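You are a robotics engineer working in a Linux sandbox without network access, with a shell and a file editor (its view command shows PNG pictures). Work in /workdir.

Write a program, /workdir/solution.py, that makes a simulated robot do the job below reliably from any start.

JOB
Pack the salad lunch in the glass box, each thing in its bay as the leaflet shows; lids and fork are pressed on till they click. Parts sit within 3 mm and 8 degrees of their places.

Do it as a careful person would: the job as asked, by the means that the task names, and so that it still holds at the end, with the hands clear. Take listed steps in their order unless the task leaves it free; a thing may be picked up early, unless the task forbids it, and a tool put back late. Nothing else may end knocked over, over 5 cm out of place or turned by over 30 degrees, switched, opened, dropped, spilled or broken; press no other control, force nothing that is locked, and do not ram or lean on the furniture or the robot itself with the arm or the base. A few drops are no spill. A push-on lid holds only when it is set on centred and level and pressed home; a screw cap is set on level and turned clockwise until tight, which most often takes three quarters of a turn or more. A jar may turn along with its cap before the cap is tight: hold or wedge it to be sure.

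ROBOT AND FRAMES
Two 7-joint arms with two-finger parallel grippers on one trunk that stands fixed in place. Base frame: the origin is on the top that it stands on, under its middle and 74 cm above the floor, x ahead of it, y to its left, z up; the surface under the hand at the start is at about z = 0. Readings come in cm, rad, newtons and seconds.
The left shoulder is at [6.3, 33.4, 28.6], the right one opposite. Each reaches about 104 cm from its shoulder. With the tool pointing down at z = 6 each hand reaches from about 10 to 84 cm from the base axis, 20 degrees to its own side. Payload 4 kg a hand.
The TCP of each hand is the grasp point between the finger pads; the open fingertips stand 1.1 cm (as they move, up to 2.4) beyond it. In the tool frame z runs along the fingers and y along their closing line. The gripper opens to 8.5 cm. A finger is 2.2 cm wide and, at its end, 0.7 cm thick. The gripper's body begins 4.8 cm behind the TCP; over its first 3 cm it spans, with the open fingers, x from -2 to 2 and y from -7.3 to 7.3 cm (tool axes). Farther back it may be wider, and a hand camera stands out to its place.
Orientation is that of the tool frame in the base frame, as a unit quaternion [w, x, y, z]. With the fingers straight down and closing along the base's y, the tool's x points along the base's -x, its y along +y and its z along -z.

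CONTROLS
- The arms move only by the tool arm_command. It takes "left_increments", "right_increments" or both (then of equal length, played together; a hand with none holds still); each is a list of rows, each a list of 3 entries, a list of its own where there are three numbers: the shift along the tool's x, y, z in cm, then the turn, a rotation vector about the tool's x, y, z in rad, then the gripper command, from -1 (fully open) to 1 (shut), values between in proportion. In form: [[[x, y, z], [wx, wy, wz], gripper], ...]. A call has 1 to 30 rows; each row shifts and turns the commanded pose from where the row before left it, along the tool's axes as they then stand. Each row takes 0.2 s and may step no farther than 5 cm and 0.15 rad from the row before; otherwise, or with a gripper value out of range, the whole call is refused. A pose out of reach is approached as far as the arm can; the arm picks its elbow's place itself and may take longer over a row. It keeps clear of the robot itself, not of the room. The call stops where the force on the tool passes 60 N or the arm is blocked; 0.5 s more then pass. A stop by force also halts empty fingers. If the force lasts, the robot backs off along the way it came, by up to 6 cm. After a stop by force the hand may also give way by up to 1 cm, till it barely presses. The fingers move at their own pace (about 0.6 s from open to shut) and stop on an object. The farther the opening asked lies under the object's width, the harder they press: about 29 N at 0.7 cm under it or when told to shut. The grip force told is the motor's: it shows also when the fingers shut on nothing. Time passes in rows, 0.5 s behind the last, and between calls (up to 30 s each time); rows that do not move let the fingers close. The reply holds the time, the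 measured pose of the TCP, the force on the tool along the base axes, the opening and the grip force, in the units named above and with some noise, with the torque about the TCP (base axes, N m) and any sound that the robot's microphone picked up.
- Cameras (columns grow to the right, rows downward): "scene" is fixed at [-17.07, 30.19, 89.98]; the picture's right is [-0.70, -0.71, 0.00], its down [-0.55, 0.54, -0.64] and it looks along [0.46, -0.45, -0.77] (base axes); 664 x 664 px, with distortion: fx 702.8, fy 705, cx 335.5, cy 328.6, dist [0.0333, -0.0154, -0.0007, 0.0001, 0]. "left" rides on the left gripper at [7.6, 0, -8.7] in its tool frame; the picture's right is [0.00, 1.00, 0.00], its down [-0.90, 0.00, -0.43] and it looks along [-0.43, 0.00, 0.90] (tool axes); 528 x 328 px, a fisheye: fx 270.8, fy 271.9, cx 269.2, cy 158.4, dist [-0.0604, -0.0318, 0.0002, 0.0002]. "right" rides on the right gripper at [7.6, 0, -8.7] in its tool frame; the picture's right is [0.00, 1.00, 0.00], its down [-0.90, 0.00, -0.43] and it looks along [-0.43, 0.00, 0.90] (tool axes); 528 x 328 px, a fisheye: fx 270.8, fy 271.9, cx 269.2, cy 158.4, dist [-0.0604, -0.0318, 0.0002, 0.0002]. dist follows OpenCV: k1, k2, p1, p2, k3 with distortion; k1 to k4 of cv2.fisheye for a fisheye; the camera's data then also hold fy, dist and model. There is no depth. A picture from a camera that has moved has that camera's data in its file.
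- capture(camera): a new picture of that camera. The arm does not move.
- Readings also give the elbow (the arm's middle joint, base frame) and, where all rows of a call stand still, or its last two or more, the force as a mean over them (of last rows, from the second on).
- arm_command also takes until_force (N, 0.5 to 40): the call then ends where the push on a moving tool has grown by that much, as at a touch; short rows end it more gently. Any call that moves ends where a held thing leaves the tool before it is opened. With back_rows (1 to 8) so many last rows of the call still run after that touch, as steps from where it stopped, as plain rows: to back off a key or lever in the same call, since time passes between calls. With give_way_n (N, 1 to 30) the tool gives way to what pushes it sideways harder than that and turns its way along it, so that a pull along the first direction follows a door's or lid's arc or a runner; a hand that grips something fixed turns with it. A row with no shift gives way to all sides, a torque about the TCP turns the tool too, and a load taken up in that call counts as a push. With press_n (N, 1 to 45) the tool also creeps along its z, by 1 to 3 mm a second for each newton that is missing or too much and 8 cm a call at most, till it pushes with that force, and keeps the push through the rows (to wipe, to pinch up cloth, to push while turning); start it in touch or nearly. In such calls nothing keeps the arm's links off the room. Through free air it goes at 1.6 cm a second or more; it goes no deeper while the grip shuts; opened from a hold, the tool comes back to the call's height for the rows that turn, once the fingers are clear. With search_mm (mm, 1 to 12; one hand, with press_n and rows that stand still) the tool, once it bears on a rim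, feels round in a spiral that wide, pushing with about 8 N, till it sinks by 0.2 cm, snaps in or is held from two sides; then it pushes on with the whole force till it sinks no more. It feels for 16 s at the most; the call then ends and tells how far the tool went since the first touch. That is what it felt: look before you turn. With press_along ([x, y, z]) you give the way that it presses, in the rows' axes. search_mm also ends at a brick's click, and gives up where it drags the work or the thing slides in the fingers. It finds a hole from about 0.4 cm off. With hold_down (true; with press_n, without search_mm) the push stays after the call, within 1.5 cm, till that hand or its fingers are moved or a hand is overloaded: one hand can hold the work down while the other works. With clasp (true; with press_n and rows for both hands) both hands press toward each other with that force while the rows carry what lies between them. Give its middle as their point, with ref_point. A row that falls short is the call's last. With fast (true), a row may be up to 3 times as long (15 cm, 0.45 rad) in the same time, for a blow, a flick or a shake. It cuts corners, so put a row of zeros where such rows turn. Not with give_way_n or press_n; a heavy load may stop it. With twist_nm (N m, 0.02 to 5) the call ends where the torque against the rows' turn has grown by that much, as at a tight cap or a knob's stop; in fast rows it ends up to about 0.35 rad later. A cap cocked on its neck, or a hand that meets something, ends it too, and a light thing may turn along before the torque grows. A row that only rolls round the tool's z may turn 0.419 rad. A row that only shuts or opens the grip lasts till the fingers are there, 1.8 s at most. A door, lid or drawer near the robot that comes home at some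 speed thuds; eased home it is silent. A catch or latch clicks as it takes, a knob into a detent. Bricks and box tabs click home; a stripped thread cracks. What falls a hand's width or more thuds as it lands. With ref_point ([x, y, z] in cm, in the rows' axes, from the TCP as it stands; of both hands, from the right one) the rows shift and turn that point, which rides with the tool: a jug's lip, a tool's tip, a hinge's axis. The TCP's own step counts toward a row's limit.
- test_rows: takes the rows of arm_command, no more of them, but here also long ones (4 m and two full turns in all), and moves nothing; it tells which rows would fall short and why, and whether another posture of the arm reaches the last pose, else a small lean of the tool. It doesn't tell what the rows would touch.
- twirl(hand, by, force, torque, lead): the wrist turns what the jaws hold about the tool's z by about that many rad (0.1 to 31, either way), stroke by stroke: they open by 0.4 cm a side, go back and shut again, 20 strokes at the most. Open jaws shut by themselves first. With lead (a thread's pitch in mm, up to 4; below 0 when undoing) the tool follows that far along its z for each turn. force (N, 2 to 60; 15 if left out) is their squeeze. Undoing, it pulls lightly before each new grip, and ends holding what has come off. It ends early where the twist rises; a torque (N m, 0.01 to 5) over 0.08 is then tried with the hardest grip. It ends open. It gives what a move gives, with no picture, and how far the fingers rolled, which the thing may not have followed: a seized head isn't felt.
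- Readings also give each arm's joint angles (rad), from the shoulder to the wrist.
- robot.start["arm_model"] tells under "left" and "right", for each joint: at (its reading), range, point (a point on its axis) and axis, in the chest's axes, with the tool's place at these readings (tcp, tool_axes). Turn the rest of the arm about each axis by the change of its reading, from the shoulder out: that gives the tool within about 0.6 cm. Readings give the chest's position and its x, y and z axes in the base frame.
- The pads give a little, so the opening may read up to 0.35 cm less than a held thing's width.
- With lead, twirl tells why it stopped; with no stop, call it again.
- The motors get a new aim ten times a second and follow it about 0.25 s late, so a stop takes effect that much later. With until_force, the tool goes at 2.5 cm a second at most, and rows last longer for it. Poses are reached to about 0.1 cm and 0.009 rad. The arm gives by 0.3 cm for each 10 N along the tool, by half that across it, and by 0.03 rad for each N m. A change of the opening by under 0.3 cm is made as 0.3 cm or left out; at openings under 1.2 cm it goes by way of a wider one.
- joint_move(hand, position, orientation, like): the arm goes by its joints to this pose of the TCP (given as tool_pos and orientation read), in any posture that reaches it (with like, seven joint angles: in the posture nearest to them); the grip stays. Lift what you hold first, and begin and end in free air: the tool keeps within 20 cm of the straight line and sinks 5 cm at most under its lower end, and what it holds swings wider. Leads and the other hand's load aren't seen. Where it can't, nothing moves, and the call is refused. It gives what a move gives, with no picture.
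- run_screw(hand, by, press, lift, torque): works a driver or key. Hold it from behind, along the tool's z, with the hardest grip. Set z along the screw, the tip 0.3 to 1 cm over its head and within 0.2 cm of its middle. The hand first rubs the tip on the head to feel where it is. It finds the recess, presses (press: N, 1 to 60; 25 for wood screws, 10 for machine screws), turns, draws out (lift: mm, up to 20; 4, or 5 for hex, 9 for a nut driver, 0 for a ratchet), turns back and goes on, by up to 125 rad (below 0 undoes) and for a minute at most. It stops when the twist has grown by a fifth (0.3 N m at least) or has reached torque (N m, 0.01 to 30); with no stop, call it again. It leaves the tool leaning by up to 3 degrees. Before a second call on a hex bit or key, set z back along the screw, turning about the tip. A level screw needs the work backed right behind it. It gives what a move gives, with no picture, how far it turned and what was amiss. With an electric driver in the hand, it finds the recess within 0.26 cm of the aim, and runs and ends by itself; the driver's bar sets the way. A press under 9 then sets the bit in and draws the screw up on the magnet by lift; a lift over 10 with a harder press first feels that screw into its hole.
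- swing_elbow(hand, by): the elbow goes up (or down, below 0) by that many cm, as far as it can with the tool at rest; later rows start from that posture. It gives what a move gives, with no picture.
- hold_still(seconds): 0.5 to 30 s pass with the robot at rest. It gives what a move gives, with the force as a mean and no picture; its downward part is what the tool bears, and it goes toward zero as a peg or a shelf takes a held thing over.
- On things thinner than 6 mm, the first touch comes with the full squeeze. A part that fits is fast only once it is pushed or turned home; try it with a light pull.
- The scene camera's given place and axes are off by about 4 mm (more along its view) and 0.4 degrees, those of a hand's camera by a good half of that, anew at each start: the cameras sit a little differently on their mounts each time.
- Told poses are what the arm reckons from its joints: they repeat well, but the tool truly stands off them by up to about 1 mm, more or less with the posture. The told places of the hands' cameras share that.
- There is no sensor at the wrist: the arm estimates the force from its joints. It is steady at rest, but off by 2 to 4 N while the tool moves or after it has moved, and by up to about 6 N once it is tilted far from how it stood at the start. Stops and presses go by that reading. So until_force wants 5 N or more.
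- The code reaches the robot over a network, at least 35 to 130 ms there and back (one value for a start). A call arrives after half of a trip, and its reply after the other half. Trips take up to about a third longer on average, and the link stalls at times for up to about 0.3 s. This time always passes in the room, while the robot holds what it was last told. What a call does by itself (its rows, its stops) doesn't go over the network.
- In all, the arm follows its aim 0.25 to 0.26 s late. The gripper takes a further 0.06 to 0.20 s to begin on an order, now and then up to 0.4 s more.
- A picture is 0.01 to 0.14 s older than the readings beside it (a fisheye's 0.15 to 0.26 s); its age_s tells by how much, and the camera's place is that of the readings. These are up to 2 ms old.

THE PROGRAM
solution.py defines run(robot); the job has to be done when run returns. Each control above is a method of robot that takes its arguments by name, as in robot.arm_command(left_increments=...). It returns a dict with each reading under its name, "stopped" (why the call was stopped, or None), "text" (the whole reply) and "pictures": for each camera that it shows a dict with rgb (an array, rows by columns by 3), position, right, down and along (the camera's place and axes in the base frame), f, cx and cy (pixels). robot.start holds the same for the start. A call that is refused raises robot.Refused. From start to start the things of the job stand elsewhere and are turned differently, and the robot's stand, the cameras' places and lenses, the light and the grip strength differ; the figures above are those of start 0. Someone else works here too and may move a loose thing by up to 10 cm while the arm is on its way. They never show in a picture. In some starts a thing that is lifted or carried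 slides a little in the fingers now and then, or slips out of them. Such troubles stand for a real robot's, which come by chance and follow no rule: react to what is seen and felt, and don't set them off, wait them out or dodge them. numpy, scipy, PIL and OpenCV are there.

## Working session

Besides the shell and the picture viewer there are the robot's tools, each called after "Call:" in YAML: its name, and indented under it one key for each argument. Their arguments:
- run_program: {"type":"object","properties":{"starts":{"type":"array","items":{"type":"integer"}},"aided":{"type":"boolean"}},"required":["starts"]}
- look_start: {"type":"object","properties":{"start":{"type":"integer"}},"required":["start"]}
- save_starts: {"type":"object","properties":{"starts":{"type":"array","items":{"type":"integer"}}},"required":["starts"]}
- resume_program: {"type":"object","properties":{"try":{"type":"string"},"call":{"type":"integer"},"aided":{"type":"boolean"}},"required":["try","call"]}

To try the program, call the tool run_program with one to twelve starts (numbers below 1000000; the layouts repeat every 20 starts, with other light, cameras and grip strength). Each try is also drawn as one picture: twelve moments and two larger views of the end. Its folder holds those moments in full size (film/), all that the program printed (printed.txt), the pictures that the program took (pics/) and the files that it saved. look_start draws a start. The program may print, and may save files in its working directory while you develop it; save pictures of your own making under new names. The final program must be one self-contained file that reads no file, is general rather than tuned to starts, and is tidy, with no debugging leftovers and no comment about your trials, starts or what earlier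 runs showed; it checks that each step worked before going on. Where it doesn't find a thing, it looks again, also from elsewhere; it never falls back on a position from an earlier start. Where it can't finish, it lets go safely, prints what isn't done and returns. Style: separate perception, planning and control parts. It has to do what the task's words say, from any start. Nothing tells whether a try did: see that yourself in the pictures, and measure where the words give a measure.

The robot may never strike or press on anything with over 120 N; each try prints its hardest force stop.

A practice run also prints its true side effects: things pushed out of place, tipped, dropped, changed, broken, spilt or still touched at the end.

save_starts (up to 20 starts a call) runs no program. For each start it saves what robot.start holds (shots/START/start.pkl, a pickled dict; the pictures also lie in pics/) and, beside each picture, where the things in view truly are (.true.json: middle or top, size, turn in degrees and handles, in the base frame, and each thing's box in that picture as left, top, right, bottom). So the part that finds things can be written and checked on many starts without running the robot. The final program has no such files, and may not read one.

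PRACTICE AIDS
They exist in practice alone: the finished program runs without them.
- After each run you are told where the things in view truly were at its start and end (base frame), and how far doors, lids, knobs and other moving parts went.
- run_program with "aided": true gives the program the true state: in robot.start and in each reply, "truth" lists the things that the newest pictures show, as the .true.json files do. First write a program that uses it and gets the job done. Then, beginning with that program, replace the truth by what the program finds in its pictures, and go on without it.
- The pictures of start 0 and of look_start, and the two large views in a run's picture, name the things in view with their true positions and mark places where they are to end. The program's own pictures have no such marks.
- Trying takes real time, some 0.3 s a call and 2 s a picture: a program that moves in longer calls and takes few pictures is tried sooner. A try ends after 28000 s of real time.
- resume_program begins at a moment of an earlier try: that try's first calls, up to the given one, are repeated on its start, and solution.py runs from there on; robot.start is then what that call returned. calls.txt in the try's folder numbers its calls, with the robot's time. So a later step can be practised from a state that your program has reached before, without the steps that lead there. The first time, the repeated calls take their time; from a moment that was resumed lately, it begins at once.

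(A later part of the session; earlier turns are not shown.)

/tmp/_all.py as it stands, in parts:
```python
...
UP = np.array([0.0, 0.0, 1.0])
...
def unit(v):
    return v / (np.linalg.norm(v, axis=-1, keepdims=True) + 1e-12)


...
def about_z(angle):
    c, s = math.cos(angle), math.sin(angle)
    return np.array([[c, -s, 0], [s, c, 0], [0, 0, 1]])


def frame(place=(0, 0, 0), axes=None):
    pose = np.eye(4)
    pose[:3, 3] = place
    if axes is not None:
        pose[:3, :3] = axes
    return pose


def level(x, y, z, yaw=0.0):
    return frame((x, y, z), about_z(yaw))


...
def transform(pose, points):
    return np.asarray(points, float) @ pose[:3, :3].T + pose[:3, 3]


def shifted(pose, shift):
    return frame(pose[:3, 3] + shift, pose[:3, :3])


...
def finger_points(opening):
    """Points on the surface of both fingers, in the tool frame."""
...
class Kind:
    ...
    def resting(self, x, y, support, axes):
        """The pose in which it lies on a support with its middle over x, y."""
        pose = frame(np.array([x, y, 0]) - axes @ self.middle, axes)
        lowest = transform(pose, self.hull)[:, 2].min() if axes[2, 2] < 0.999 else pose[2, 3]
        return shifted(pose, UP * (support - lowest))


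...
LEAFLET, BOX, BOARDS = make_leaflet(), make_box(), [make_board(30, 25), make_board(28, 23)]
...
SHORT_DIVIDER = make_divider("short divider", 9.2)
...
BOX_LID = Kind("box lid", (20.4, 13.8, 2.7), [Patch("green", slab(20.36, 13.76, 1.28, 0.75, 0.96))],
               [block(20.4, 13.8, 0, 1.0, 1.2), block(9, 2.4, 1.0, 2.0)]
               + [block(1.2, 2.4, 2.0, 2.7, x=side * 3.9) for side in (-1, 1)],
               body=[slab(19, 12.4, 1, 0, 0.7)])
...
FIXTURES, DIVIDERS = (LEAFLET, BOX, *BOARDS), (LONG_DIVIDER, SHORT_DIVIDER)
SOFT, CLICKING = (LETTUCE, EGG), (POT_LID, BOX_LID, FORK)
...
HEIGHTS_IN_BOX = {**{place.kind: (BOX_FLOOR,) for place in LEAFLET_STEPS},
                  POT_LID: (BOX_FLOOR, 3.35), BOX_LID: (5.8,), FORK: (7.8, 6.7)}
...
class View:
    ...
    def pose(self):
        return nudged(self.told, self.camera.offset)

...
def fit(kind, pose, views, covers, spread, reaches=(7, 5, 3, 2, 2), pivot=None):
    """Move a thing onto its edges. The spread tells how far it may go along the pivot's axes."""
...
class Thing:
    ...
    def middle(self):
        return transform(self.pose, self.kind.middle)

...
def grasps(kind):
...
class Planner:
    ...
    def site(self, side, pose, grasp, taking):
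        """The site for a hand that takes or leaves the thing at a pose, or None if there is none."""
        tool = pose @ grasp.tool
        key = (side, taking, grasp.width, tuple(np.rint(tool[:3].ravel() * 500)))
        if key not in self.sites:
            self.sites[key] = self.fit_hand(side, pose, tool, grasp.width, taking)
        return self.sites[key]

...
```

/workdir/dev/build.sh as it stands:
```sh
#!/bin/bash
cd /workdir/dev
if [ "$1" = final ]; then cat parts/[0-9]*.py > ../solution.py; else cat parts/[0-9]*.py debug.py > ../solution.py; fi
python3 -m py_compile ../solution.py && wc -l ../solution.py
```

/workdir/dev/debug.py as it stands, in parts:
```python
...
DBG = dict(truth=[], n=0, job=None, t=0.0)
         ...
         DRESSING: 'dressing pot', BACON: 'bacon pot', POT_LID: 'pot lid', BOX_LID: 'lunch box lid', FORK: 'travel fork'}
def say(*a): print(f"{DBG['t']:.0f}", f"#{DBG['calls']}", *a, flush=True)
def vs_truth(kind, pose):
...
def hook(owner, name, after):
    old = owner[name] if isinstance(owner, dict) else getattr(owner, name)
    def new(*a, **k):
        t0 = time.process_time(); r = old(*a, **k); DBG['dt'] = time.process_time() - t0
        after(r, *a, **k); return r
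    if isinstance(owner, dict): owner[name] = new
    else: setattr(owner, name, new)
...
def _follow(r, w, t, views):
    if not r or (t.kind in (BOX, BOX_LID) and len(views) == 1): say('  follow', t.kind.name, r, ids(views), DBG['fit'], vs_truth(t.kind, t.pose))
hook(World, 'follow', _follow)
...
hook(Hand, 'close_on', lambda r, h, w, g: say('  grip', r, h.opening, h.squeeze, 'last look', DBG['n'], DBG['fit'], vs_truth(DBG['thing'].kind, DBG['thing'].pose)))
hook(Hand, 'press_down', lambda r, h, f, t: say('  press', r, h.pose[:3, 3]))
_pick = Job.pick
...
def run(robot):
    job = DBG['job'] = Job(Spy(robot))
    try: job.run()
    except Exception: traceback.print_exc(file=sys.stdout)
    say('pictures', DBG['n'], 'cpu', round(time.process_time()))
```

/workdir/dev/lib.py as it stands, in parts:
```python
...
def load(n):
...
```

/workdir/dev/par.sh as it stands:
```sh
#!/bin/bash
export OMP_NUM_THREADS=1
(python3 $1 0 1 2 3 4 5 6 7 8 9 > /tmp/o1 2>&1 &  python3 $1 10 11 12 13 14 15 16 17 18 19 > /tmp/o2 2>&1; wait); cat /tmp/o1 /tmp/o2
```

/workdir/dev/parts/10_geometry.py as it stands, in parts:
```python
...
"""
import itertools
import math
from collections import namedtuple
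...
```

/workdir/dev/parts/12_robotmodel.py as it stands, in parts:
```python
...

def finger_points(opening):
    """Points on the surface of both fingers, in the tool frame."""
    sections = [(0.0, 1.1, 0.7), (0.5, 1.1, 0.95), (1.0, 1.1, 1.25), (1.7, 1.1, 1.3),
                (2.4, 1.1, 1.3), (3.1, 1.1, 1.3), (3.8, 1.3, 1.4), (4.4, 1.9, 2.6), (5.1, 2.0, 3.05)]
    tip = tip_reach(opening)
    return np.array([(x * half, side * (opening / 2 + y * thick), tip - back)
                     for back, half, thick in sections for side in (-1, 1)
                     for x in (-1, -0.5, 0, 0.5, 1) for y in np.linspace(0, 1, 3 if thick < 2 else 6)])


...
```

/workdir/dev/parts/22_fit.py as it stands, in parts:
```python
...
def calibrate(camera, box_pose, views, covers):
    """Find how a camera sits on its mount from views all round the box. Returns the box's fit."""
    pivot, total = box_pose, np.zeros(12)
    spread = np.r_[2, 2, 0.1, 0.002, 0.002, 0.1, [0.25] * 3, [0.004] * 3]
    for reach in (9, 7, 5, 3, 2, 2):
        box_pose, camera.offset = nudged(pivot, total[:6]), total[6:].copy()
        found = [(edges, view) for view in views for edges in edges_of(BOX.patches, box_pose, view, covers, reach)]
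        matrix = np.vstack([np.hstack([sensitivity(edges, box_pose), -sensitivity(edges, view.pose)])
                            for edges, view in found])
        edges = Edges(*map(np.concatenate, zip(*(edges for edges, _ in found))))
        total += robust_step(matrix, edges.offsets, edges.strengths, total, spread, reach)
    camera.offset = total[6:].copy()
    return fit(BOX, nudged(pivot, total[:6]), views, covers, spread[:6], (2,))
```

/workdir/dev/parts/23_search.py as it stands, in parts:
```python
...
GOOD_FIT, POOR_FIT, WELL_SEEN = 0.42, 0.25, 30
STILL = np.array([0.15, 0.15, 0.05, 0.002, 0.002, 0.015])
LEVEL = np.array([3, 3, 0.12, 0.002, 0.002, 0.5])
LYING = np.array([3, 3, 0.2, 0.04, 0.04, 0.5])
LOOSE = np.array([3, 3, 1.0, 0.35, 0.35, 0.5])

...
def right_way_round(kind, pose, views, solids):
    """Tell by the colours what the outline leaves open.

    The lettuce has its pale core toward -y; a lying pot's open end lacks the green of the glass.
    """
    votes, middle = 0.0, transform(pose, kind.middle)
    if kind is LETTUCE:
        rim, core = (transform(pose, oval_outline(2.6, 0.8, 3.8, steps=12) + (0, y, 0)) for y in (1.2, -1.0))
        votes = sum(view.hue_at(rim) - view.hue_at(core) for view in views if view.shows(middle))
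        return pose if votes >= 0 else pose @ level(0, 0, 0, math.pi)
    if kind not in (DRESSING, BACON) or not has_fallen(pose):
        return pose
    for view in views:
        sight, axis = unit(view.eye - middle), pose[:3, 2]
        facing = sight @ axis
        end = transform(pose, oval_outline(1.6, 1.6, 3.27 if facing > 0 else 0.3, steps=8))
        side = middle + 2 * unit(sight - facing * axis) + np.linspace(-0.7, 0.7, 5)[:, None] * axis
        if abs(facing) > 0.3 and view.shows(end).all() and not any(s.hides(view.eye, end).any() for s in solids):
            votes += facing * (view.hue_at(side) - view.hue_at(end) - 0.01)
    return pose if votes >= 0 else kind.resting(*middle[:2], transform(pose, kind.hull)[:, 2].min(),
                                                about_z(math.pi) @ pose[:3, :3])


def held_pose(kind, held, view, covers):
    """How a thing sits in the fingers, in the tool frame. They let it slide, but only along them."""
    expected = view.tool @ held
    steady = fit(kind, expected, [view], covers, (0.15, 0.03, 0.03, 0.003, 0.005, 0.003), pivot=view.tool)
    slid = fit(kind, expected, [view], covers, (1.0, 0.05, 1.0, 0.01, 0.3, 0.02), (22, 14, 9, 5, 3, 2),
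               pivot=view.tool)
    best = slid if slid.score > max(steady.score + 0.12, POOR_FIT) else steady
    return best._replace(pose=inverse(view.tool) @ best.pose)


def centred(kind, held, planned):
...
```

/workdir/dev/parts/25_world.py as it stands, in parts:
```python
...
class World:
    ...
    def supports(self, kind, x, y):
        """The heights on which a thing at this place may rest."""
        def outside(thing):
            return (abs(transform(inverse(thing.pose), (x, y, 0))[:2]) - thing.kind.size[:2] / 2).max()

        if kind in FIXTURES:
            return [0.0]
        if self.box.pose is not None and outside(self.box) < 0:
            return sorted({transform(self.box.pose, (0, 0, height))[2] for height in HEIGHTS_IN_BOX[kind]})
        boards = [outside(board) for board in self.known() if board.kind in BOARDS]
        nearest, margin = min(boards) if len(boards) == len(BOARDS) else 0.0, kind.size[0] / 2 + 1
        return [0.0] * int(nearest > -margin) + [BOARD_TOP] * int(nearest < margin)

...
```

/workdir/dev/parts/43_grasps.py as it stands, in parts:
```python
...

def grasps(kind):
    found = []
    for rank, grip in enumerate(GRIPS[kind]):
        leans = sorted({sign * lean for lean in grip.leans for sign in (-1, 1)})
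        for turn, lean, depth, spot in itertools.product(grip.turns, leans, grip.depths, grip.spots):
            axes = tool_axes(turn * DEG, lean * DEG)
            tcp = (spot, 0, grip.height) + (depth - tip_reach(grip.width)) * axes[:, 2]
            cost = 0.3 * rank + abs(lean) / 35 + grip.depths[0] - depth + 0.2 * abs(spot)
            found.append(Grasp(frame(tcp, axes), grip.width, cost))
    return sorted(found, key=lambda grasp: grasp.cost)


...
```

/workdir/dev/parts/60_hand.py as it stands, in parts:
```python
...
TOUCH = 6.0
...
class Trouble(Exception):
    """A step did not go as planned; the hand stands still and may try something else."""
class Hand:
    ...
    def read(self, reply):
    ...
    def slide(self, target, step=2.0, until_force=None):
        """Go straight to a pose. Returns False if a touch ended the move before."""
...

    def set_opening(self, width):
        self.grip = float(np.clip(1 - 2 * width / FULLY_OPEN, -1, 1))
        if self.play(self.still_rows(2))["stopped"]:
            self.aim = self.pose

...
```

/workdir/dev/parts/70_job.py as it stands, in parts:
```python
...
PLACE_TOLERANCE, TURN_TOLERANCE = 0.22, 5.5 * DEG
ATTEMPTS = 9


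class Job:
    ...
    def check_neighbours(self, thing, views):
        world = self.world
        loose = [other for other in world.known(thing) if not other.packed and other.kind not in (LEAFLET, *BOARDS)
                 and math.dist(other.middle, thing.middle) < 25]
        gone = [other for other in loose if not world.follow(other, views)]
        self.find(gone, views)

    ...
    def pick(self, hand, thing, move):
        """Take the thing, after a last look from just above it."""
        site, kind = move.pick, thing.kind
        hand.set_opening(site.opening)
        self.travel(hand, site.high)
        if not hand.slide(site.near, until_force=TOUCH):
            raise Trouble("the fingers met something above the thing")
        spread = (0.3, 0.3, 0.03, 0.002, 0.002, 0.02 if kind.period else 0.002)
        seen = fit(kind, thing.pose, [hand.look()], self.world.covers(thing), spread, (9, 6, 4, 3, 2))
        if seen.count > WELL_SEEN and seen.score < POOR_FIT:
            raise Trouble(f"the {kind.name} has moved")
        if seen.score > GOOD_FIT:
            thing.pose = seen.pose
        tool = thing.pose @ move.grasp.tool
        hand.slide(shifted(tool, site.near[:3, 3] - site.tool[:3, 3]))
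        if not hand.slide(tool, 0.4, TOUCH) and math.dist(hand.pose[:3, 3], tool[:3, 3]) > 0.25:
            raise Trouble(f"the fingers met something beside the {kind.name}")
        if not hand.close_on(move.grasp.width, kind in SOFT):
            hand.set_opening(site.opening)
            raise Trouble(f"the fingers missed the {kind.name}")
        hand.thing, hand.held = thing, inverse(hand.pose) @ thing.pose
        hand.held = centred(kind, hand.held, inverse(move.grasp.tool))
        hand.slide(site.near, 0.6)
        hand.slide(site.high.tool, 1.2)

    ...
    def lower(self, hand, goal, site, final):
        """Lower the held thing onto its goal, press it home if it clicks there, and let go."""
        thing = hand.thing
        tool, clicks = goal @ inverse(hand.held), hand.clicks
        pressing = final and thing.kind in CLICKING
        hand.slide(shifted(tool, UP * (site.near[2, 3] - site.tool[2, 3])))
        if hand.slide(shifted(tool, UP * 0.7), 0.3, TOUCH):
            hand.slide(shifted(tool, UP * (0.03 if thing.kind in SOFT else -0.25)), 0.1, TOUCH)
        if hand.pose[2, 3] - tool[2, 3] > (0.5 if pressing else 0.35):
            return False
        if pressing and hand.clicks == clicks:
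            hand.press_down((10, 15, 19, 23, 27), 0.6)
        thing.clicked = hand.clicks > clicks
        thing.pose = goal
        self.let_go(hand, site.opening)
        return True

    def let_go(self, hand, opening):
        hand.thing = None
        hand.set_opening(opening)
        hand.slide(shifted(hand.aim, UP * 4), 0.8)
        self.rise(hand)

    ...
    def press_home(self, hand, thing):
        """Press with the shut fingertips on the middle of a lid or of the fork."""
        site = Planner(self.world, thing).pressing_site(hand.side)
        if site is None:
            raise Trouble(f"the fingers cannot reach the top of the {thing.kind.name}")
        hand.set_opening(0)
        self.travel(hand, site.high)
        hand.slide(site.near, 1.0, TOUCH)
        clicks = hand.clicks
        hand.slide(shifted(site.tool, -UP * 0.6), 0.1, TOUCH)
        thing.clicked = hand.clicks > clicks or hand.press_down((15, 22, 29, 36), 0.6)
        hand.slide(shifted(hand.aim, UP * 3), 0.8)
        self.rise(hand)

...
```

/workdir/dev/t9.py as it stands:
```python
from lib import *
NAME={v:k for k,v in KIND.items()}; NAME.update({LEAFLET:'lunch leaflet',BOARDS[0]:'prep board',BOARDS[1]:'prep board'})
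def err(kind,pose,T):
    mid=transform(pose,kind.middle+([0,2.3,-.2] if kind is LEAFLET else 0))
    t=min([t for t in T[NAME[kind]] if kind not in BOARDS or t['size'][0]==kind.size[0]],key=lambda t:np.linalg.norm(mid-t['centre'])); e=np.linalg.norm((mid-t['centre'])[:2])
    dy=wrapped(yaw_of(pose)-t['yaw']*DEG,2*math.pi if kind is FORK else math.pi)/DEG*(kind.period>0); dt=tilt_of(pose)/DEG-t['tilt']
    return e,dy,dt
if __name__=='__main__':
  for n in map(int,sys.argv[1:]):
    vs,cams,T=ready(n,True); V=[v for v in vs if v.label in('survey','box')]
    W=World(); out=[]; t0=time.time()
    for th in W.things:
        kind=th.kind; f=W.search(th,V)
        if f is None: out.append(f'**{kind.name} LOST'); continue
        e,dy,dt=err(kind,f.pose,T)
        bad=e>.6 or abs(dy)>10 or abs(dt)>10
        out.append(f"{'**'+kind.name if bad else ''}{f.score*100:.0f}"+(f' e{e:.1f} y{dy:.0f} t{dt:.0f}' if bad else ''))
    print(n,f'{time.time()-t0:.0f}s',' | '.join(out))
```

```bash
cd /workdir; head -95 runs/015_start4/printed.txt | cut -c1-170; wc -l dev/parts/*.py dev/debug.py
```

```text
127 #54 ready [array([ 0.11, -0.15, -0.18, -0.  ,  0.  ,  0.  ]), array([ 0.19, -0.34,  0.67,  0.  , -0.  , -0.  ])]
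157 #61 measure long divider True [17, 18] (0.73, 179) [33.48 44.13  3.34] err [-0.02  0.03 -0.26] y0 t0/0
157 #61 plan long divider left final cost 0.4+0.1+0.1 lean 0/0 open 2.3/1.5 0.1s
Trying again, since the fingers met something above the thing.
175 #72 measure long divider True [19, 20] (0.65, 179) [33.47 44.11  3.28] err [-0.03  0.01 -0.32] y0 t0/0
175 #72 plan long divider left final cost 0.7+0.0+0.0 lean 10/10 open 2.3/1.5 0.1s
190 #80   grip True 0.32 23.3 last look 21 (0.59, 100) err [-0.05  0.01 -0.33] y0 t0/0
202 #86   held 22 0.35 49 slid (0.37, 64) moved [-0.03  0.03 -0.01] [0. 0. 0.] err [-0.02  0.08 -0.28] y0 t0/0
202 #86   follow glass box True [22] (0.89, 193) err [-0.03  0.02 -0.42] y0 t0/0
206 #89   let go off [ 0.01 -0.02  0.05] 0.32 23.7
221 #99 measure long divider True [23, 24] (0.67, 176) [23.24  6.72  2.67] err [ 0.04 -0.08 -0.43] y0 t0/0
232 #106 measure short divider True [25, 26] (0.73, 146) [35.2  33.67  3.24] err [ 0.   -0.03 -0.36] y0 t0/0
232 #106 plan short divider left final cost 0.0+0.1+0.1 lean 0/0 open 2.3/1.5 0.0s
244 #114   grip True 0.32 23.5 last look 27 (0.62, 95) err [ 0.02 -0.02 -0.35] y0 t0/0
254 #120   held 28 0.56 22 slid (0.54, 23) moved [ 0.04  0.02 -0.  ] [-0.  0.  0.] err [ 0.05 -0.03 -0.37] y-1 t0/0
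254 #120   follow glass box True [28] (0.54, 23) err [ 0.03 -0.05 -0.42] y0 t0/0
263 #123   let go off [-0.02  0.02  0.05] 0.32 23.4
278 #133 measure short divider True [29, 30] (0.64, 82) [27.85  7.94  2.67] err [-0.05 -0.06 -0.43] y-1 t0/0
289 #140 measure short divider True [31, 32] (0.75, 148) [34.33 38.87  3.25] err [ 0.03 -0.03 -0.35] y0 t0/0
289 #140 plan short divider left final cost 0.0+0.1+0.1 lean 0/0 open 2.3/1.5 0.1s
301 #148   grip True 0.32 23.3 last look 33 (0.64, 95) err [ 0.06 -0.01 -0.34] y0 t0/0
312 #154   held 34 0.61 24 slid (0.6, 21) moved [ 0.15  0.   -0.  ] [-0.  0.  0.] err [ 0.21  0.   -0.39] y0 t0/0
312 #154   follow glass box True [34] (0.67, 71) err [ 0.06 -0.05 -0.43] y0 t0/0
314 #156   lower blocked at [ 0.05 -0.04  5.47]
319 #161   held 35 0.55 27 slid (0.56, 26) moved [ 0.06  0.01 -0.  ] [-0.  0.  0.] err [ 0.16  0.07 -0.4 ] y0 t0/0
319 #161   follow glass box True [35] (0.68, 71) err [ 0.03 -0.06 -0.42] y0 t0/0
322 #163   lower blocked at [-0.08  0.02  5.57]
326 #168   held 36 0.67 27 slid (0.67, 27) moved [-0.03  0.   -0.76] [-0. -3.  0.] err [0.15 0.02 0.39] y0 t3/0
326 #168   follow glass box True [36] (0.69, 71) err [ 0.06 -0.06 -0.41] y0 t0/0
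332 #170   lower blocked at [0.15 0.09 1.39]
Trying again, since the short divider does not go into its place.
344 #175   lower blocked at [0.08 0.02 0.93]
344 #175   let go off [0. 0. 0.] 0.32 23.5
360 #185 measure short divider True [37, 38] (0.75, 142) [34.25 38.88  3.25] err [ 0.05 -0.02 -0.35] y-1 t0/0
360 #185 plan short divider left final cost 0.0+0.1+0.1 lean 0/0 open 2.3/1.5 0.1s
376 #193   grip True 0.32 23.6 last look 39 (0.65, 95) err [ 0.04 -0.04 -0.34] y-1 t0/0
387 #199   held 40 0.64 26 slid (0.6, 24) moved [ 0.12  0.04 -0.  ] [-0.  0.  0.] err [ 0.15 -0.05 -0.33] y-1 t0/0
387 #199   follow glass box True [40] (0.73, 71) err [ 0.03 -0.1  -0.4 ] y0 t0/0
391 #201   lower blocked at [0.06 0.04 3.33]
396 #206   held 41 0.63 30 slid (0.66, 26) moved [-0.12 -0.01 -0.  ] [ 0. -0. -0.] err [ 0.04 -0.   -0.32] y-1 t0/0
396 #206   follow glass box True [41] (0.69, 71) err [ 0.09  0.01 -0.41] y0 t0/0
404 #209   let go off [-0.04 -0.02  0.01] 0.32 23.6
419 #219 measure short divider True [42, 43] (0.57, 90) [18.33  5.49  2.58] err [ 0.03 -0.01 -0.52] y-1 t0/0
443 #229 measure lettuce True [44, 45] (0.55, 155) [43.59 18.9   2.1 ] err [-0.11 -0.1  -0.5 ] y4 t11/15
443 #229 measure lettuce True [45] (0.75, 78) [43.52 18.72  1.84] err [-0.18 -0.28 -0.76] y1 t15/15
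463 #235 measure lettuce True [44, 45, 46, 47] (0.48, 301) [43.73 18.97  2.3 ] err [ 0.03 -0.03 -0.3 ] y2 t16/15
463 #235 plan lettuce right final cost 0.0+0.0+0.8 lean 16/0 open 7.5/6.0 0.3s
488 #243   grip True 5.4 6.1 last look 48 (0.6, 96) err [-0.04  0.04 -0.39] y0 t16/15
498 #249   held 49 0.57 68 slid (0.62, 69) moved [-0.13 -0.05  0.03] [ 0. -0.  0.] err [ 0.02 -0.26 -0.49] y1 t0/1
498 #249   follow glass box True [49] (0.8, 120) err [-0.03 -0.04 -0.42] y1 t0/0
505 #252   let go off [-0.01  0.04  0.03] 5.4 7.2
520 #262 measure lettuce True [50, 51] (0.52, 132) [28.4   5.    2.06] err [ 0.   -0.1  -0.54] y-0 t0/0
533 #269 measure egg True [52, 53] (0.86, 172) [38.8  27.31  1.97] err [ 0.   -0.09 -0.33] y-1 t0/0
533 #269 plan egg right final cost 0.0+0.0+0.8 lean 0/0 open 7.5/6.2 0.3s
552 #277   grip True 5.47 4.2 last look 54 (0.82, 122) err [-0.08 -0.13 -0.3 ] y-1 t0/0
569 #283   held 55 0.82 110 slid (0.82, 109) moved [0.11 0.02 0.04] [-0.  0.  0.] err [ 0.01 -0.08 -0.35] y-1 t1/1
569 #283   follow glass box True [55] (0.64, 96) err [ 0.02 -0.08 -0.4 ] y0 t0/0
576 #286   let go off [-0.05  0.02  0.27] 5.47 3.7
591 #296 measure egg True [56, 57] (0.88, 175) [26.84 10.89  1.37] err [ 0.04 -0.11 -0.43] y1 t0/0
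613 #304 measure dressing pot True [58, 59] (0.57, 133) [37.72 -4.    1.7 ] err [-0.08 -0.   -0.4 ] y0 t92/86
613 #304 measure dressing pot True [59] (0.59, 84) [37.88 -4.13  2.03] err [ 0.08 -0.13 -0.07] y0 t92/86
631 #310 measure dressing pot True [58, 59, 60, 61] (0.59, 225) [37.76 -4.01  1.74] err [-0.04 -0.01 -0.36] y0 t92/86
631 #310 plan dressing pot left stage [ 22.47 -20.74   3.45] t92 cost 2.0+0.1+0.0 lean 22/22 open 6.3/5.0 6.0s
661 #318   grip True 4.28 27.9 last look 62 (0.48, 63) err [-0.22 -0.13 -0.34] y0 t92/86
670 #324   held 63 0.68 63 slid (0.68, 63) moved [ 0.31 -0.   -0.5 ] [ 0. -4. -1.] err [-0.28 -0.15  0.26] y0 t88/86
670 #324   follow glass box True [63] (0.68, 63) err [ 0.05 -0.18 -0.38] y1 t0/0
675 #327   let go off [-0.05  0.02  0.2 ] 4.28 27.9
693 #337 measure dressing pot True [64, 65] (0.78, 98) [ 23.76 -20.16   3.05] err [-0.24 -0.16 -0.25] y0 t88/86
693 #337 measure dressing pot True [65] (0.67, 50) [ 23.75 -20.47   3.58] err [-0.25 -0.47  0.28] y0 t85/86
705 #343 measure dressing pot True [64, 65, 66, 67] (0.68, 190) [ 24.01 -20.06   2.89] err [ 0.01 -0.06 -0.41] y0 t91/86
705 #343 plan dressing pot left stage [ 22.45 -20.7    3.41] t91 cost 2.5+0.0+0.0 lean 5/5 open 6.3/5.0 5.1s
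724 #351   grip True 4.24 28.3 last look 68 (0.51, 68) err [ 0.09  0.02 -0.38] y0 t91/86
741 #357   held 69 0.63 65 slid (0.57, 68) moved [0.03 0.02 0.01] [-0. -0. -0.] err [-0.11 -0.02 -0.43] y0 t91/86
741 #357   follow glass box True [69] (0.57, 68) err [ 0.05 -0.18 -0.38] y1 t0/0
746 #360   let go off [-0.02  0.03 -0.23] 4.24 27.2
763 #370 measure dressing pot True [70, 71] (0.64, 98) [ 24.12 -20.02   2.8 ] err [ 0.02 -0.12 -0.5 ] y0 t92/86
763 #370 measure dressing pot True [71] (0.53, 48) [ 24.18 -20.05   2.9 ] err [ 0.08 -0.15 -0.4 ] y0 t91/86
782 #376 measure dressing pot True [70, 71, 72, 73] (0.73, 225) [ 24.24 -19.9    3.03] err [ 0.14  0.   -0.27] y0 t87/86
782 #376 plan dressing pot left stage [ 24.  -20.    1.2] t0 cost 1.6+0.3+0.0 lean 34/56 open 6.3/5.0 1.0s
801 #384   grip True 4.24 28.4 last look 74 (0.71, 124) err [ 0.33  0.01 -0.26] y0 t86/86
824 #391   held 75 0.66 110 slid (0.69, 111) moved [-0.13  0.02 -0.04] [-0.  1.  0.] err [-0.25  0.   -0.25] y0 t0/2
824 #391   follow glass box True [75] (0.69, 111) err [ 0.05 -0.18 -0.38] y1 t0/0
828 #394   let go off [-0.02 -0.02 -0.13] 4.24 27.9
850 #405 measure dressing pot True [76, 77] (0.76, 190) [ 24.25 -20.03   2.4 ] err [-0.05 -0.03 -0.5 ] y0 t0/0
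850 #405 plan dressing pot left final cost 0.3+0.0+0.3 lean 0/0 open 6.3/5.0 2.7s
870 #413   grip True 4.28 27.8 last look 78 (0.68, 132) err [ 0.01 -0.03 -0.5 ] y0 t0/0
880 #419   held 79 0.59 115 slid (0.59, 115) moved [ 0.05  0.02 -0.02] [ 0.  0. -0.] err [ 0.03 -0.04 -0.43] y0 t0/1
880 #419   follow glass box True [79] (0.59, 115) err [ 0.05 -0.18 -0.38] y1 t0/0
888 #422   let go off [-0.07 -0.08 -0.15] 4.28 27.9
903 #432 measure dressing pot True [80, 81] (0.67, 194) [19.06  2.31  1.86] err [-0.04  0.01 -0.54] y0 t0/0
927 #440 measure bacon pot True [82, 83] (0.71, 199) [25.59 -6.23  1.21] err [-0.01 -0.13 -0.49] y0 t0/0
927 #440 plan bacon pot right final cost 0.3+0.2+0.2 lean 0/0 open 6.3/5.0 2.6s
942 #448   grip True 4.28 27.8 last look 84 (0.59, 140) err [-0.05 -0.09 -0.5 ] y0 t0/0
951 #454   held 85 0.63 125 slid (0.63, 125) moved [-0.12 -0.08  0.11] [ 0.  3. -0.] err [-0.02 -0.16 -0.58] y0 t4/0
951 #454   follow glass box True [85] (0.63, 125) err [-0.03 -0.06 -0.47] y1 t0/0
  165 dev/parts/10_geometry.py
  111 dev/parts/12_robotmodel.py
  135 dev/parts/14_things.py
  112 dev/parts/20_views.py
  122 dev/parts/22_fit.py
  149 dev/parts/23_search.py
  116 dev/parts/25_world.py
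  106 dev/parts/41_paths.py
  183 dev/parts/43_grasps.py
  108 dev/parts/60_hand.py
  351 dev/parts/70_job.py
   76 dev/debug.py
 1734 total
```

```bash
cd /workdir; ls runs/015_start4 | grep -v "^v[0-9]"; ls runs/015_start4/pics | head -4; sed -n 60,68p runs/015_start4/calls.txt | cut -c1-260; du -sh runs/015_start4; df -h /workdir | tail -1; sed -n 96,125p runs/015_start4/printed.txt | cut -c1-170
```

```text
calls.txt
film
film.png
pics
printed.txt
solution.py
000_left.json
000_left.png
000_right.json
000_right.png
60 156.7 s hold_still
61 156.8 s capture
62 158.5 s arm_command
63 161.4 s joint_move
64 164.1 s arm_command
65 164.8 s arm_command
66 166.5 s arm_command
67 168.1 s joint_move
68 169.2 s hold_still
68M	runs/015_start4
/dev/vda        252G  2.8G   79G   4% /
959 #457   let go off [ 0.03  0.06 -0.06] 4.28 28.0
974 #467 measure bacon pot True [86, 87] (0.68, 199) [17.47  8.68  1.62] err [-0.03 -0.12 -0.78] y0 t0/0
1008 #476 measure pot lid True [88, 89] (0.82, 111) [  8.64 -21.48   0.23] err [ 0.04 -0.08 -0.37] y0 t0/0
1008 #476 plan pot lid left final cost 0.6+0.0+0.8 lean 8/8 open 6.9/5.6 4.0s
1036 #485   grip True 4.96 28.0 last look 90 (0.46, 78) err [ 0.05 -0.09 -0.38] y0 t0/0
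1049 #491   held 91 0.74 43 slid (0.75, 43) moved [0.03 0.01 0.01] [-0.  0.  0.] err [-0.03 -0.06 -0.32] y0 t0/0
1049 #491   follow glass box True [91] (0.75, 43) err [-0.03 -0.09 -0.49] y1 t0/0
1061 #499   ! arm_command heard: snap
1061 #499   press True [19.16  1.79  5.  ]
1061 #499   let go off [ 0.07 -0.17 -0.38] 4.96 27.3
1076 #509 measure pot lid True [92, 93] (0.76, 59) [19.15  2.07  3.29] err [ 0.05 -0.03 -0.61] y0 t0/0
1096 #516 measure pot lid True [94, 95] (0.78, 110) [ 23.8  -35.17   1.31] err [-0.   -0.07 -0.49] y-0 t17/0
1096 #516 measure pot lid True [95] (0.76, 56) [ 23.89 -35.23   1.52] err [ 0.09 -0.13 -0.28] y0 t0/0
1107 #522 measure pot lid True [94, 95, 96, 97] (0.8, 209) [ 23.8  -35.21   1.43] err [ 0.   -0.11 -0.37] y0 t0/0
1107 #522 plan pot lid left final cost 0.4+0.0+0.8 lean 8/8 open 6.9/5.6 5.2s
1124 #530   grip True 4.91 27.3 last look 98 (0.48, 79) err [ 0.03 -0.05 -0.35] y0 t0/0
1139 #536   held 99 0.71 59 slid (0.71, 59) moved [ 0.    0.03 -0.01] [-0. -0.  0.] err [ 0.02 -0.06 -0.33] y0 t0/0
1139 #536   follow glass box True [99] (0.22, 7) err [-0.01  0.   -0.5 ] y0 t0/0
1144 #539   lower blocked at [ 0.02 -0.02  0.58]
1149 #544   held 100 0.71 61 slid (0.72, 61) moved [0.01 0.   0.01] [0. 0. 0.] err [ 0.01 -0.03 -0.3 ] y0 t0/0
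1149 #544   follow glass box True [100] (0.28, 9) err [-0.01  0.   -0.5 ] y0 t0/0
1154 #547   lower blocked at [ 0.05 -0.08  0.6 ]
1159 #552   held 101 0.71 60 slid (0.71, 60) moved [ 0.   -0.    0.01] [-0.  0.  0.] err [-0.03 -0.03 -0.3 ] y0 t0/0
1159 #552   follow glass box True [101] (0.24, 8) err [-0.01  0.   -0.5 ] y0 t0/0
1165 #555   lower blocked at [ 0.   -0.07  0.58]
Trying again, since the pot lid does not go into its place.
1180 #561   let go off [0.01 0.   0.  ] 4.91 28.2
1202 #571 measure pot lid True [102, 103] (0.78, 111) [ 23.78 -35.26   1.37] err [-0.02 -0.06 -0.43] y0 t0/0
1202 #571 plan pot lid left final cost 0.4+0.0+0.8 lean 8/8 open 6.9/5.6 5.1s
1222 #579   grip True 4.91 28.0 last look 104 (0.44, 78) err [-0.05 -0.04 -0.4 ] y0 t0/0
```

```bash
cd /workdir/dev; cat > moves.py <<'E'
import pickle,glob,sys,numpy as np
def moves(run,show=True):
    last=[];out=[]
    for f in sorted(glob.glob(f'{run}/v*.pkl')):
        d=pickle.load(open(f,'rb')); 
        for name in {t['name'] for t in d['truth']}:
            ts=[t for t in d['truth'] if t['name']==name]; old=[o for o in last if o['name']==name]
            full=2 if name in('short divider','pot lid','prep board') else 1
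            pairs=sorted([(np.linalg.norm(np.array(t['centre'])-o['centre']),i,j) for i,t in enumerate(ts) for j,o in enumerate(old)]); ui=set();uj=set()
            for dist,i,j in pairs:
                if i in ui or j in uj or (dist>1 and len(old)<full): continue
                ui.add(i);uj.add(j); t,o=ts[i],old[j]
                if dist>.25 and t['centre'][2]<8.3 and o['centre'][2]<8.3 and not (d['holding'] is not None and np.linalg.norm(d['tool'][:3,3]-t['centre'])<5) and not o.get('held'):
                    out.append(f"v{o['v']}-{f[-7:-4]} {name} {o['centre']}->{t['centre']} t{t['tilt']} ({d['caller'][-2]})")
                o.update(t,v=f[-7:-4],held=d['holding'] is not None and np.linalg.norm(d['tool'][:3,3]-t['centre'])<5)
            for i,t in enumerate(ts):
                if i not in ui: last.append(dict(t,v=f[-7:-4]))
    return out
if __name__=='__main__':
    for r in sys.argv[1:]: print(r,*moves(r),sep='\n  ')
E
python3 moves.py ../runs/015_start4
```

```text
../runs/015_start4
  v074-075 prep board [31.9, -23.0, 0.6]->[32.3, -23.3, 0.6] t0 (set_down)
  v074-075 pot lid [23.1, -34.6, 1.8]->[23.8, -35.1, 1.8] t0 (set_down)
  v074-075 bacon pot [25.2, -6.0, 2.3]->[25.6, -6.1, 1.7] t0 (set_down)
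  v074-075 lunch box lid [38.7, -29.6, 2.6]->[39.3, -29.7, 2.6] t0 (set_down)
```

```bash
cd /workdir/dev; cat > ed.py <<'E'
def sub(f,a,b):
    import glob
    f=glob.glob(f'/workdir/dev/parts/{f}*.py')[0] if f[0].isdigit() else f
    s=open(f).read(); assert s.count(a)>=1,(f,a); open(f,'w').write(s.replace(a,b))
def between(f,a,b,new):
    import glob
    f=glob.glob(f'/workdir/dev/parts/{f}*.py')[0] if f[0].isdigit() else f
    s=open(f).read(); i=s.index(a); j=s.index(b,i+1) if b else len(s); open(f,'w').write(s[:i]+new+s[j:])
E
python3 - <<'E'
from ed import *
sub('10',"import itertools\n","import functools\nimport itertools\n")
sub('12',"def finger_points(opening):","@functools.lru_cache(maxsize=256)\ndef finger_points(opening):")
sub('43',"def grasps(kind):","@functools.lru_cache(maxsize=None)\ndef grasps(kind):")
sub('22',"np.r_[2, 2, 0.1, 0.002, 0.002, 0.1,","np.r_[2, 2, 1e-3, 1e-4, 1e-4, 0.1,")
sub('23',"STILL = np.array([0.15, 0.15, 0.05, 0.002, 0.002, 0.015])","STILL = np.array([0.15, 0.15, 1e-3, 1e-4, 1e-4, 0.015])")
sub('23',"LEVEL = np.array([3, 3, 0.12, 0.002, 0.002, 0.5])\nLYING = np.array([3, 3, 0.2, 0.04, 0.04, 0.5])\n","RESTING = np.array([3, 3, 1e-3, 1e-4, 1e-4, 0.5])\n")
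sub('23',"LEVEL)","RESTING)"); sub('23',"LYING)","RESTING)")
sub('23','''    return pose if votes >= 0 else kind.resting(*middle[:2], transform(pose, kind.hull)[:, 2].min(),
                                                about_z(math.pi) @ pose[:3, :3])''','''    if votes >= 0:
        return pose
    return fit(kind, frame(middle) @ level(0, 0, 0, math.pi) @ frame(-middle) @ pose, views, [], RESTING).pose''')
sub('23','''    best = slid if slid.score > max(steady.score + 0.12, POOR_FIT) else steady
''','''    best = slid if slid.score > max(steady.score + 0.12, POOR_FIT) else steady
    if kind in DIVIDERS:
        return steady._replace(pose=held)
''')
sub('25',"return sorted({transform(self.box.pose, (0, 0, height))[2] for height in HEIGHTS_IN_BOX[kind]})","return HEIGHTS_IN_BOX[kind]")
sub('60','''    def set_opening(self''','''    def feel(self, target, step, slack=0.25):
        """Go toward a pose till something is in the way. Returns whether it came within the slack.

        An early touch may be no more than the friction in the arm, so it is tried a second time.
        """
        return any(self.slide(target, step, TOUCH) or math.dist(self.pose[:3, 3], target[:3, 3]) < slack
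                   for _ in range(2))

    def set_opening(self''')
sub('70',"if not hand.slide(site.near, until_force=TOUCH):","if not hand.feel(site.near, 1.0):")
sub('70',"if not hand.slide(tool, 0.4, TOUCH) and math.dist(hand.pose[:3, 3], tool[:3, 3]) > 0.25:","if not hand.feel(tool, 0.3):")
sub('70',"spread = (0.3, 0.3, 0.03, 0.002, 0.002, 0.02 if kind.period else 0.002)","spread = STILL * (2, 2, 1, 1, 1, 1.5)")
sub('70',"other.kind not in (LEAFLET, *BOARDS)","other.kind is not LEAFLET")
between('70',"        hand.slide(shifted(tool, UP * (site.near[2, 3] - site.tool[2, 3])))\n        if hand.slide","        if pressing and hand.clicks",'''        hand.slide(shifted(tool, UP * (site.near[2, 3] - site.tool[2, 3])))
        if final and thing.kind is SHORT_DIVIDER:
            inward = 0.2 * unit((self.world.box.middle - goal[:3, 3]) * (1, 1, 0))
            hand.slide(shifted(tool, UP * 6.2 + inward))
            if not (hand.feel(shifted(tool, UP * 5.3 + inward), 0.2) and hand.feel(shifted(tool, UP * 5.0), 0.1)):
                return False
        beyond = -0.03 if thing.kind in SOFT else 0.25
        for nudge in NUDGES[:1 if thing.kind in SOFT or not final else None]:
            aim = shifted(tool, goal[:3, :2] @ nudge)
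            if any(nudge):
                hand.slide(shifted(aim, UP * (hand.pose[2, 3] - tool[2, 3] + 0.5)))
            if hand.pose[2, 3] - tool[2, 3] < 1.0 or hand.feel(shifted(aim, UP * 0.7), 0.3):
                if hand.feel(shifted(aim, -UP * beyond), 0.1, beyond + (0.45 if pressing else 0.33)):
                    break
        else:
            return False
''')
sub('70',"ATTEMPTS = 9\n","NUDGES = [(0, 0), (0.18, 0), (-0.18, 0), (0, 0.18), (0, -0.18)]\nATTEMPTS = 9\n")
sub('70',"hand.slide(site.near, 1.0, TOUCH)\n        clicks = hand.clicks\n        hand.slide(shifted(site.tool, -UP * 0.6), 0.1, TOUCH)","clicks = hand.clicks\n        if not (hand.feel(site.near, 1.0) and hand.feel(shifted(site.tool, -UP * 0.7), 0.1, 1.2)):\n            raise Trouble(f\"the fingers met something above the {thing.kind.name}\")")
sub('debug.py',"def say(*a): print(f\"{DBG['t']:.0f}\", f\"#{DBG['calls']}\", *a, flush=True)","LOG = open('log.txt', 'w'); _print = print\ndef say(*a): _print(f\"#{DBG['calls']}\", *a, flush=True, file=LOG)\ndef print(*a):\n    say('>>', *a)\n    if 'Trying' not in a[0]: _print(*a)")
sub('debug.py',"    except Exception: traceback.print_exc(file=sys.stdout)","    except Exception: traceback.print_exc(file=sys.stdout); traceback.print_exc(file=LOG)")
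sub('debug.py',"hook(Hand, 'press_down'","hook(Hand, 'slide', lambda r, h, t, *a: r or say('    touch', h.pose[:3, 3] - t[:3, 3], f'z {h.pose[2,3]:.2f}'))\nhook(Hand, 'press_down'")
sub('debug.py',"    if not r or (t.kind in (BOX, BOX_LID) and len(views) == 1):","    if not r or (t.kind in (BOX, BOX_LID) and len(views) == 1 and DBG['job'].active.thing):")
E
sed -i 's/LEVEL/RESTING/' t*.py; ./build.sh; ./par.sh t11.py
```

```text
1764 ../solution.py
0 
1 lettuce chunk[t20] [-0.   0.1 -0.2] y-0 t-2
2 bacon pot[t0] [ 0.1 -0.  -0.1] y0 t2 | lunch box lid[t5] [-0.  -0.1 -0. ] y-0 t0
3 
4 lettuce chunk[t15] [-0.1  0.  -0.1] y1 t-1 | dressing pot[t86] [ 0.1 -0.4 -0.1] y0 t0 ax1.0 | bacon pot[t20] [ 0.  -0.2 -0.1] y-0 t2
5 
6 lettuce chunk[t19] [-0.2  0.  -0.2] y3 t-2 | pot lid[t24] [-0.  -0.1  0. ] y-0 t0
7 boiled egg half[t41] [-0.1  0.1  0.1] y0 t-1
8 **lettuce chunk FAILED | dressing pot[t21] [-0.1 -0.1 -0.1] y-0 t0
9 lettuce chunk[t20] [ 0.  -0.2 -0.2] y1 t-2 | dressing pot[t27] [ 0.   0.1 -0.1] y0 t-2 | pot lid[t27] [0.1 0.  0. ] y-0 t0 | travel fork[t0] [ 0.   0.8 -0. ] y-0 t0
10 
11 lettuce chunk[t17] [-0.   0.  -0.1] y1 t-0 | bacon pot[t86] [ 0.2 -0.1 -0.1] y-0 t0 ax1.0
12 dressing pot[t23] [-0.1 -0.   0. ] y-0 t1
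13 
14 **dressing pot FAILED
15 
16 
17 **lettuce chunk FAILED | lunch box lid[t4] [0.1 0.  0. ] y-1 t0
18 lettuce chunk[t16] [-0.   0.  -0.1] y-0 t-1 | pot lid[t21] [ 0.  -0.   0.1] y0 t1
19 boiled egg half[t12] [0.  0.  0.1] y1 t-0 | lunch box lid[t7] [-0.1  0.1  0.1] y0 t-1
```

```bash
cd /workdir; ls; ls dev dev/parts; wc -l dev/parts/*.py; cat dev/build.sh
```

```text
__pycache__
dev
pics
runs
shots
solution.py
start0
tab.py
dev:
ba0.py
base.py
base2.py
build.sh
cal0L.npy
cal0L5.npy
collect.py
data
debug.py
e1.py
e2.py
e3.py
e4.py
e5.py
e6.py
e7.py
ed.py
g.py
leaf.py
lib.py
m1.py
mont.py
moves.py
panels.pkl
par.sh
parts
t1.py
t10.py
t11.py
t12.py
t2.py
t3.py
t4.py
t5.py
t6.py
t7.py
t8.py
t9.py

dev/parts:
10_geometry.py
12_robotmodel.py
14_things.py
20_views.py
22_fit.py
23_search.py
25_world.py
41_paths.py
43_grasps.py
60_hand.py
70_job.py
  166 dev/parts/10_geometry.py
  112 dev/parts/12_robotmodel.py
  135 dev/parts/14_things.py
  112 dev/parts/20_views.py
  122 dev/parts/22_fit.py
  151 dev/parts/23_search.py
  116 dev/parts/25_world.py
  106 dev/parts/41_paths.py
  184 dev/parts/43_grasps.py
  116 dev/parts/60_hand.py
  363 dev/parts/70_job.py
 1683 total
#!/bin/bash
cd /workdir/dev
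if [ "$1" = final ]; then cat parts/[0-9]*.py > ../solution.py; else cat parts/[0-9]*.py debug.py > ../solution.py; fi
python3 -m py_compile ../solution.py && wc -l ../solution.py
```

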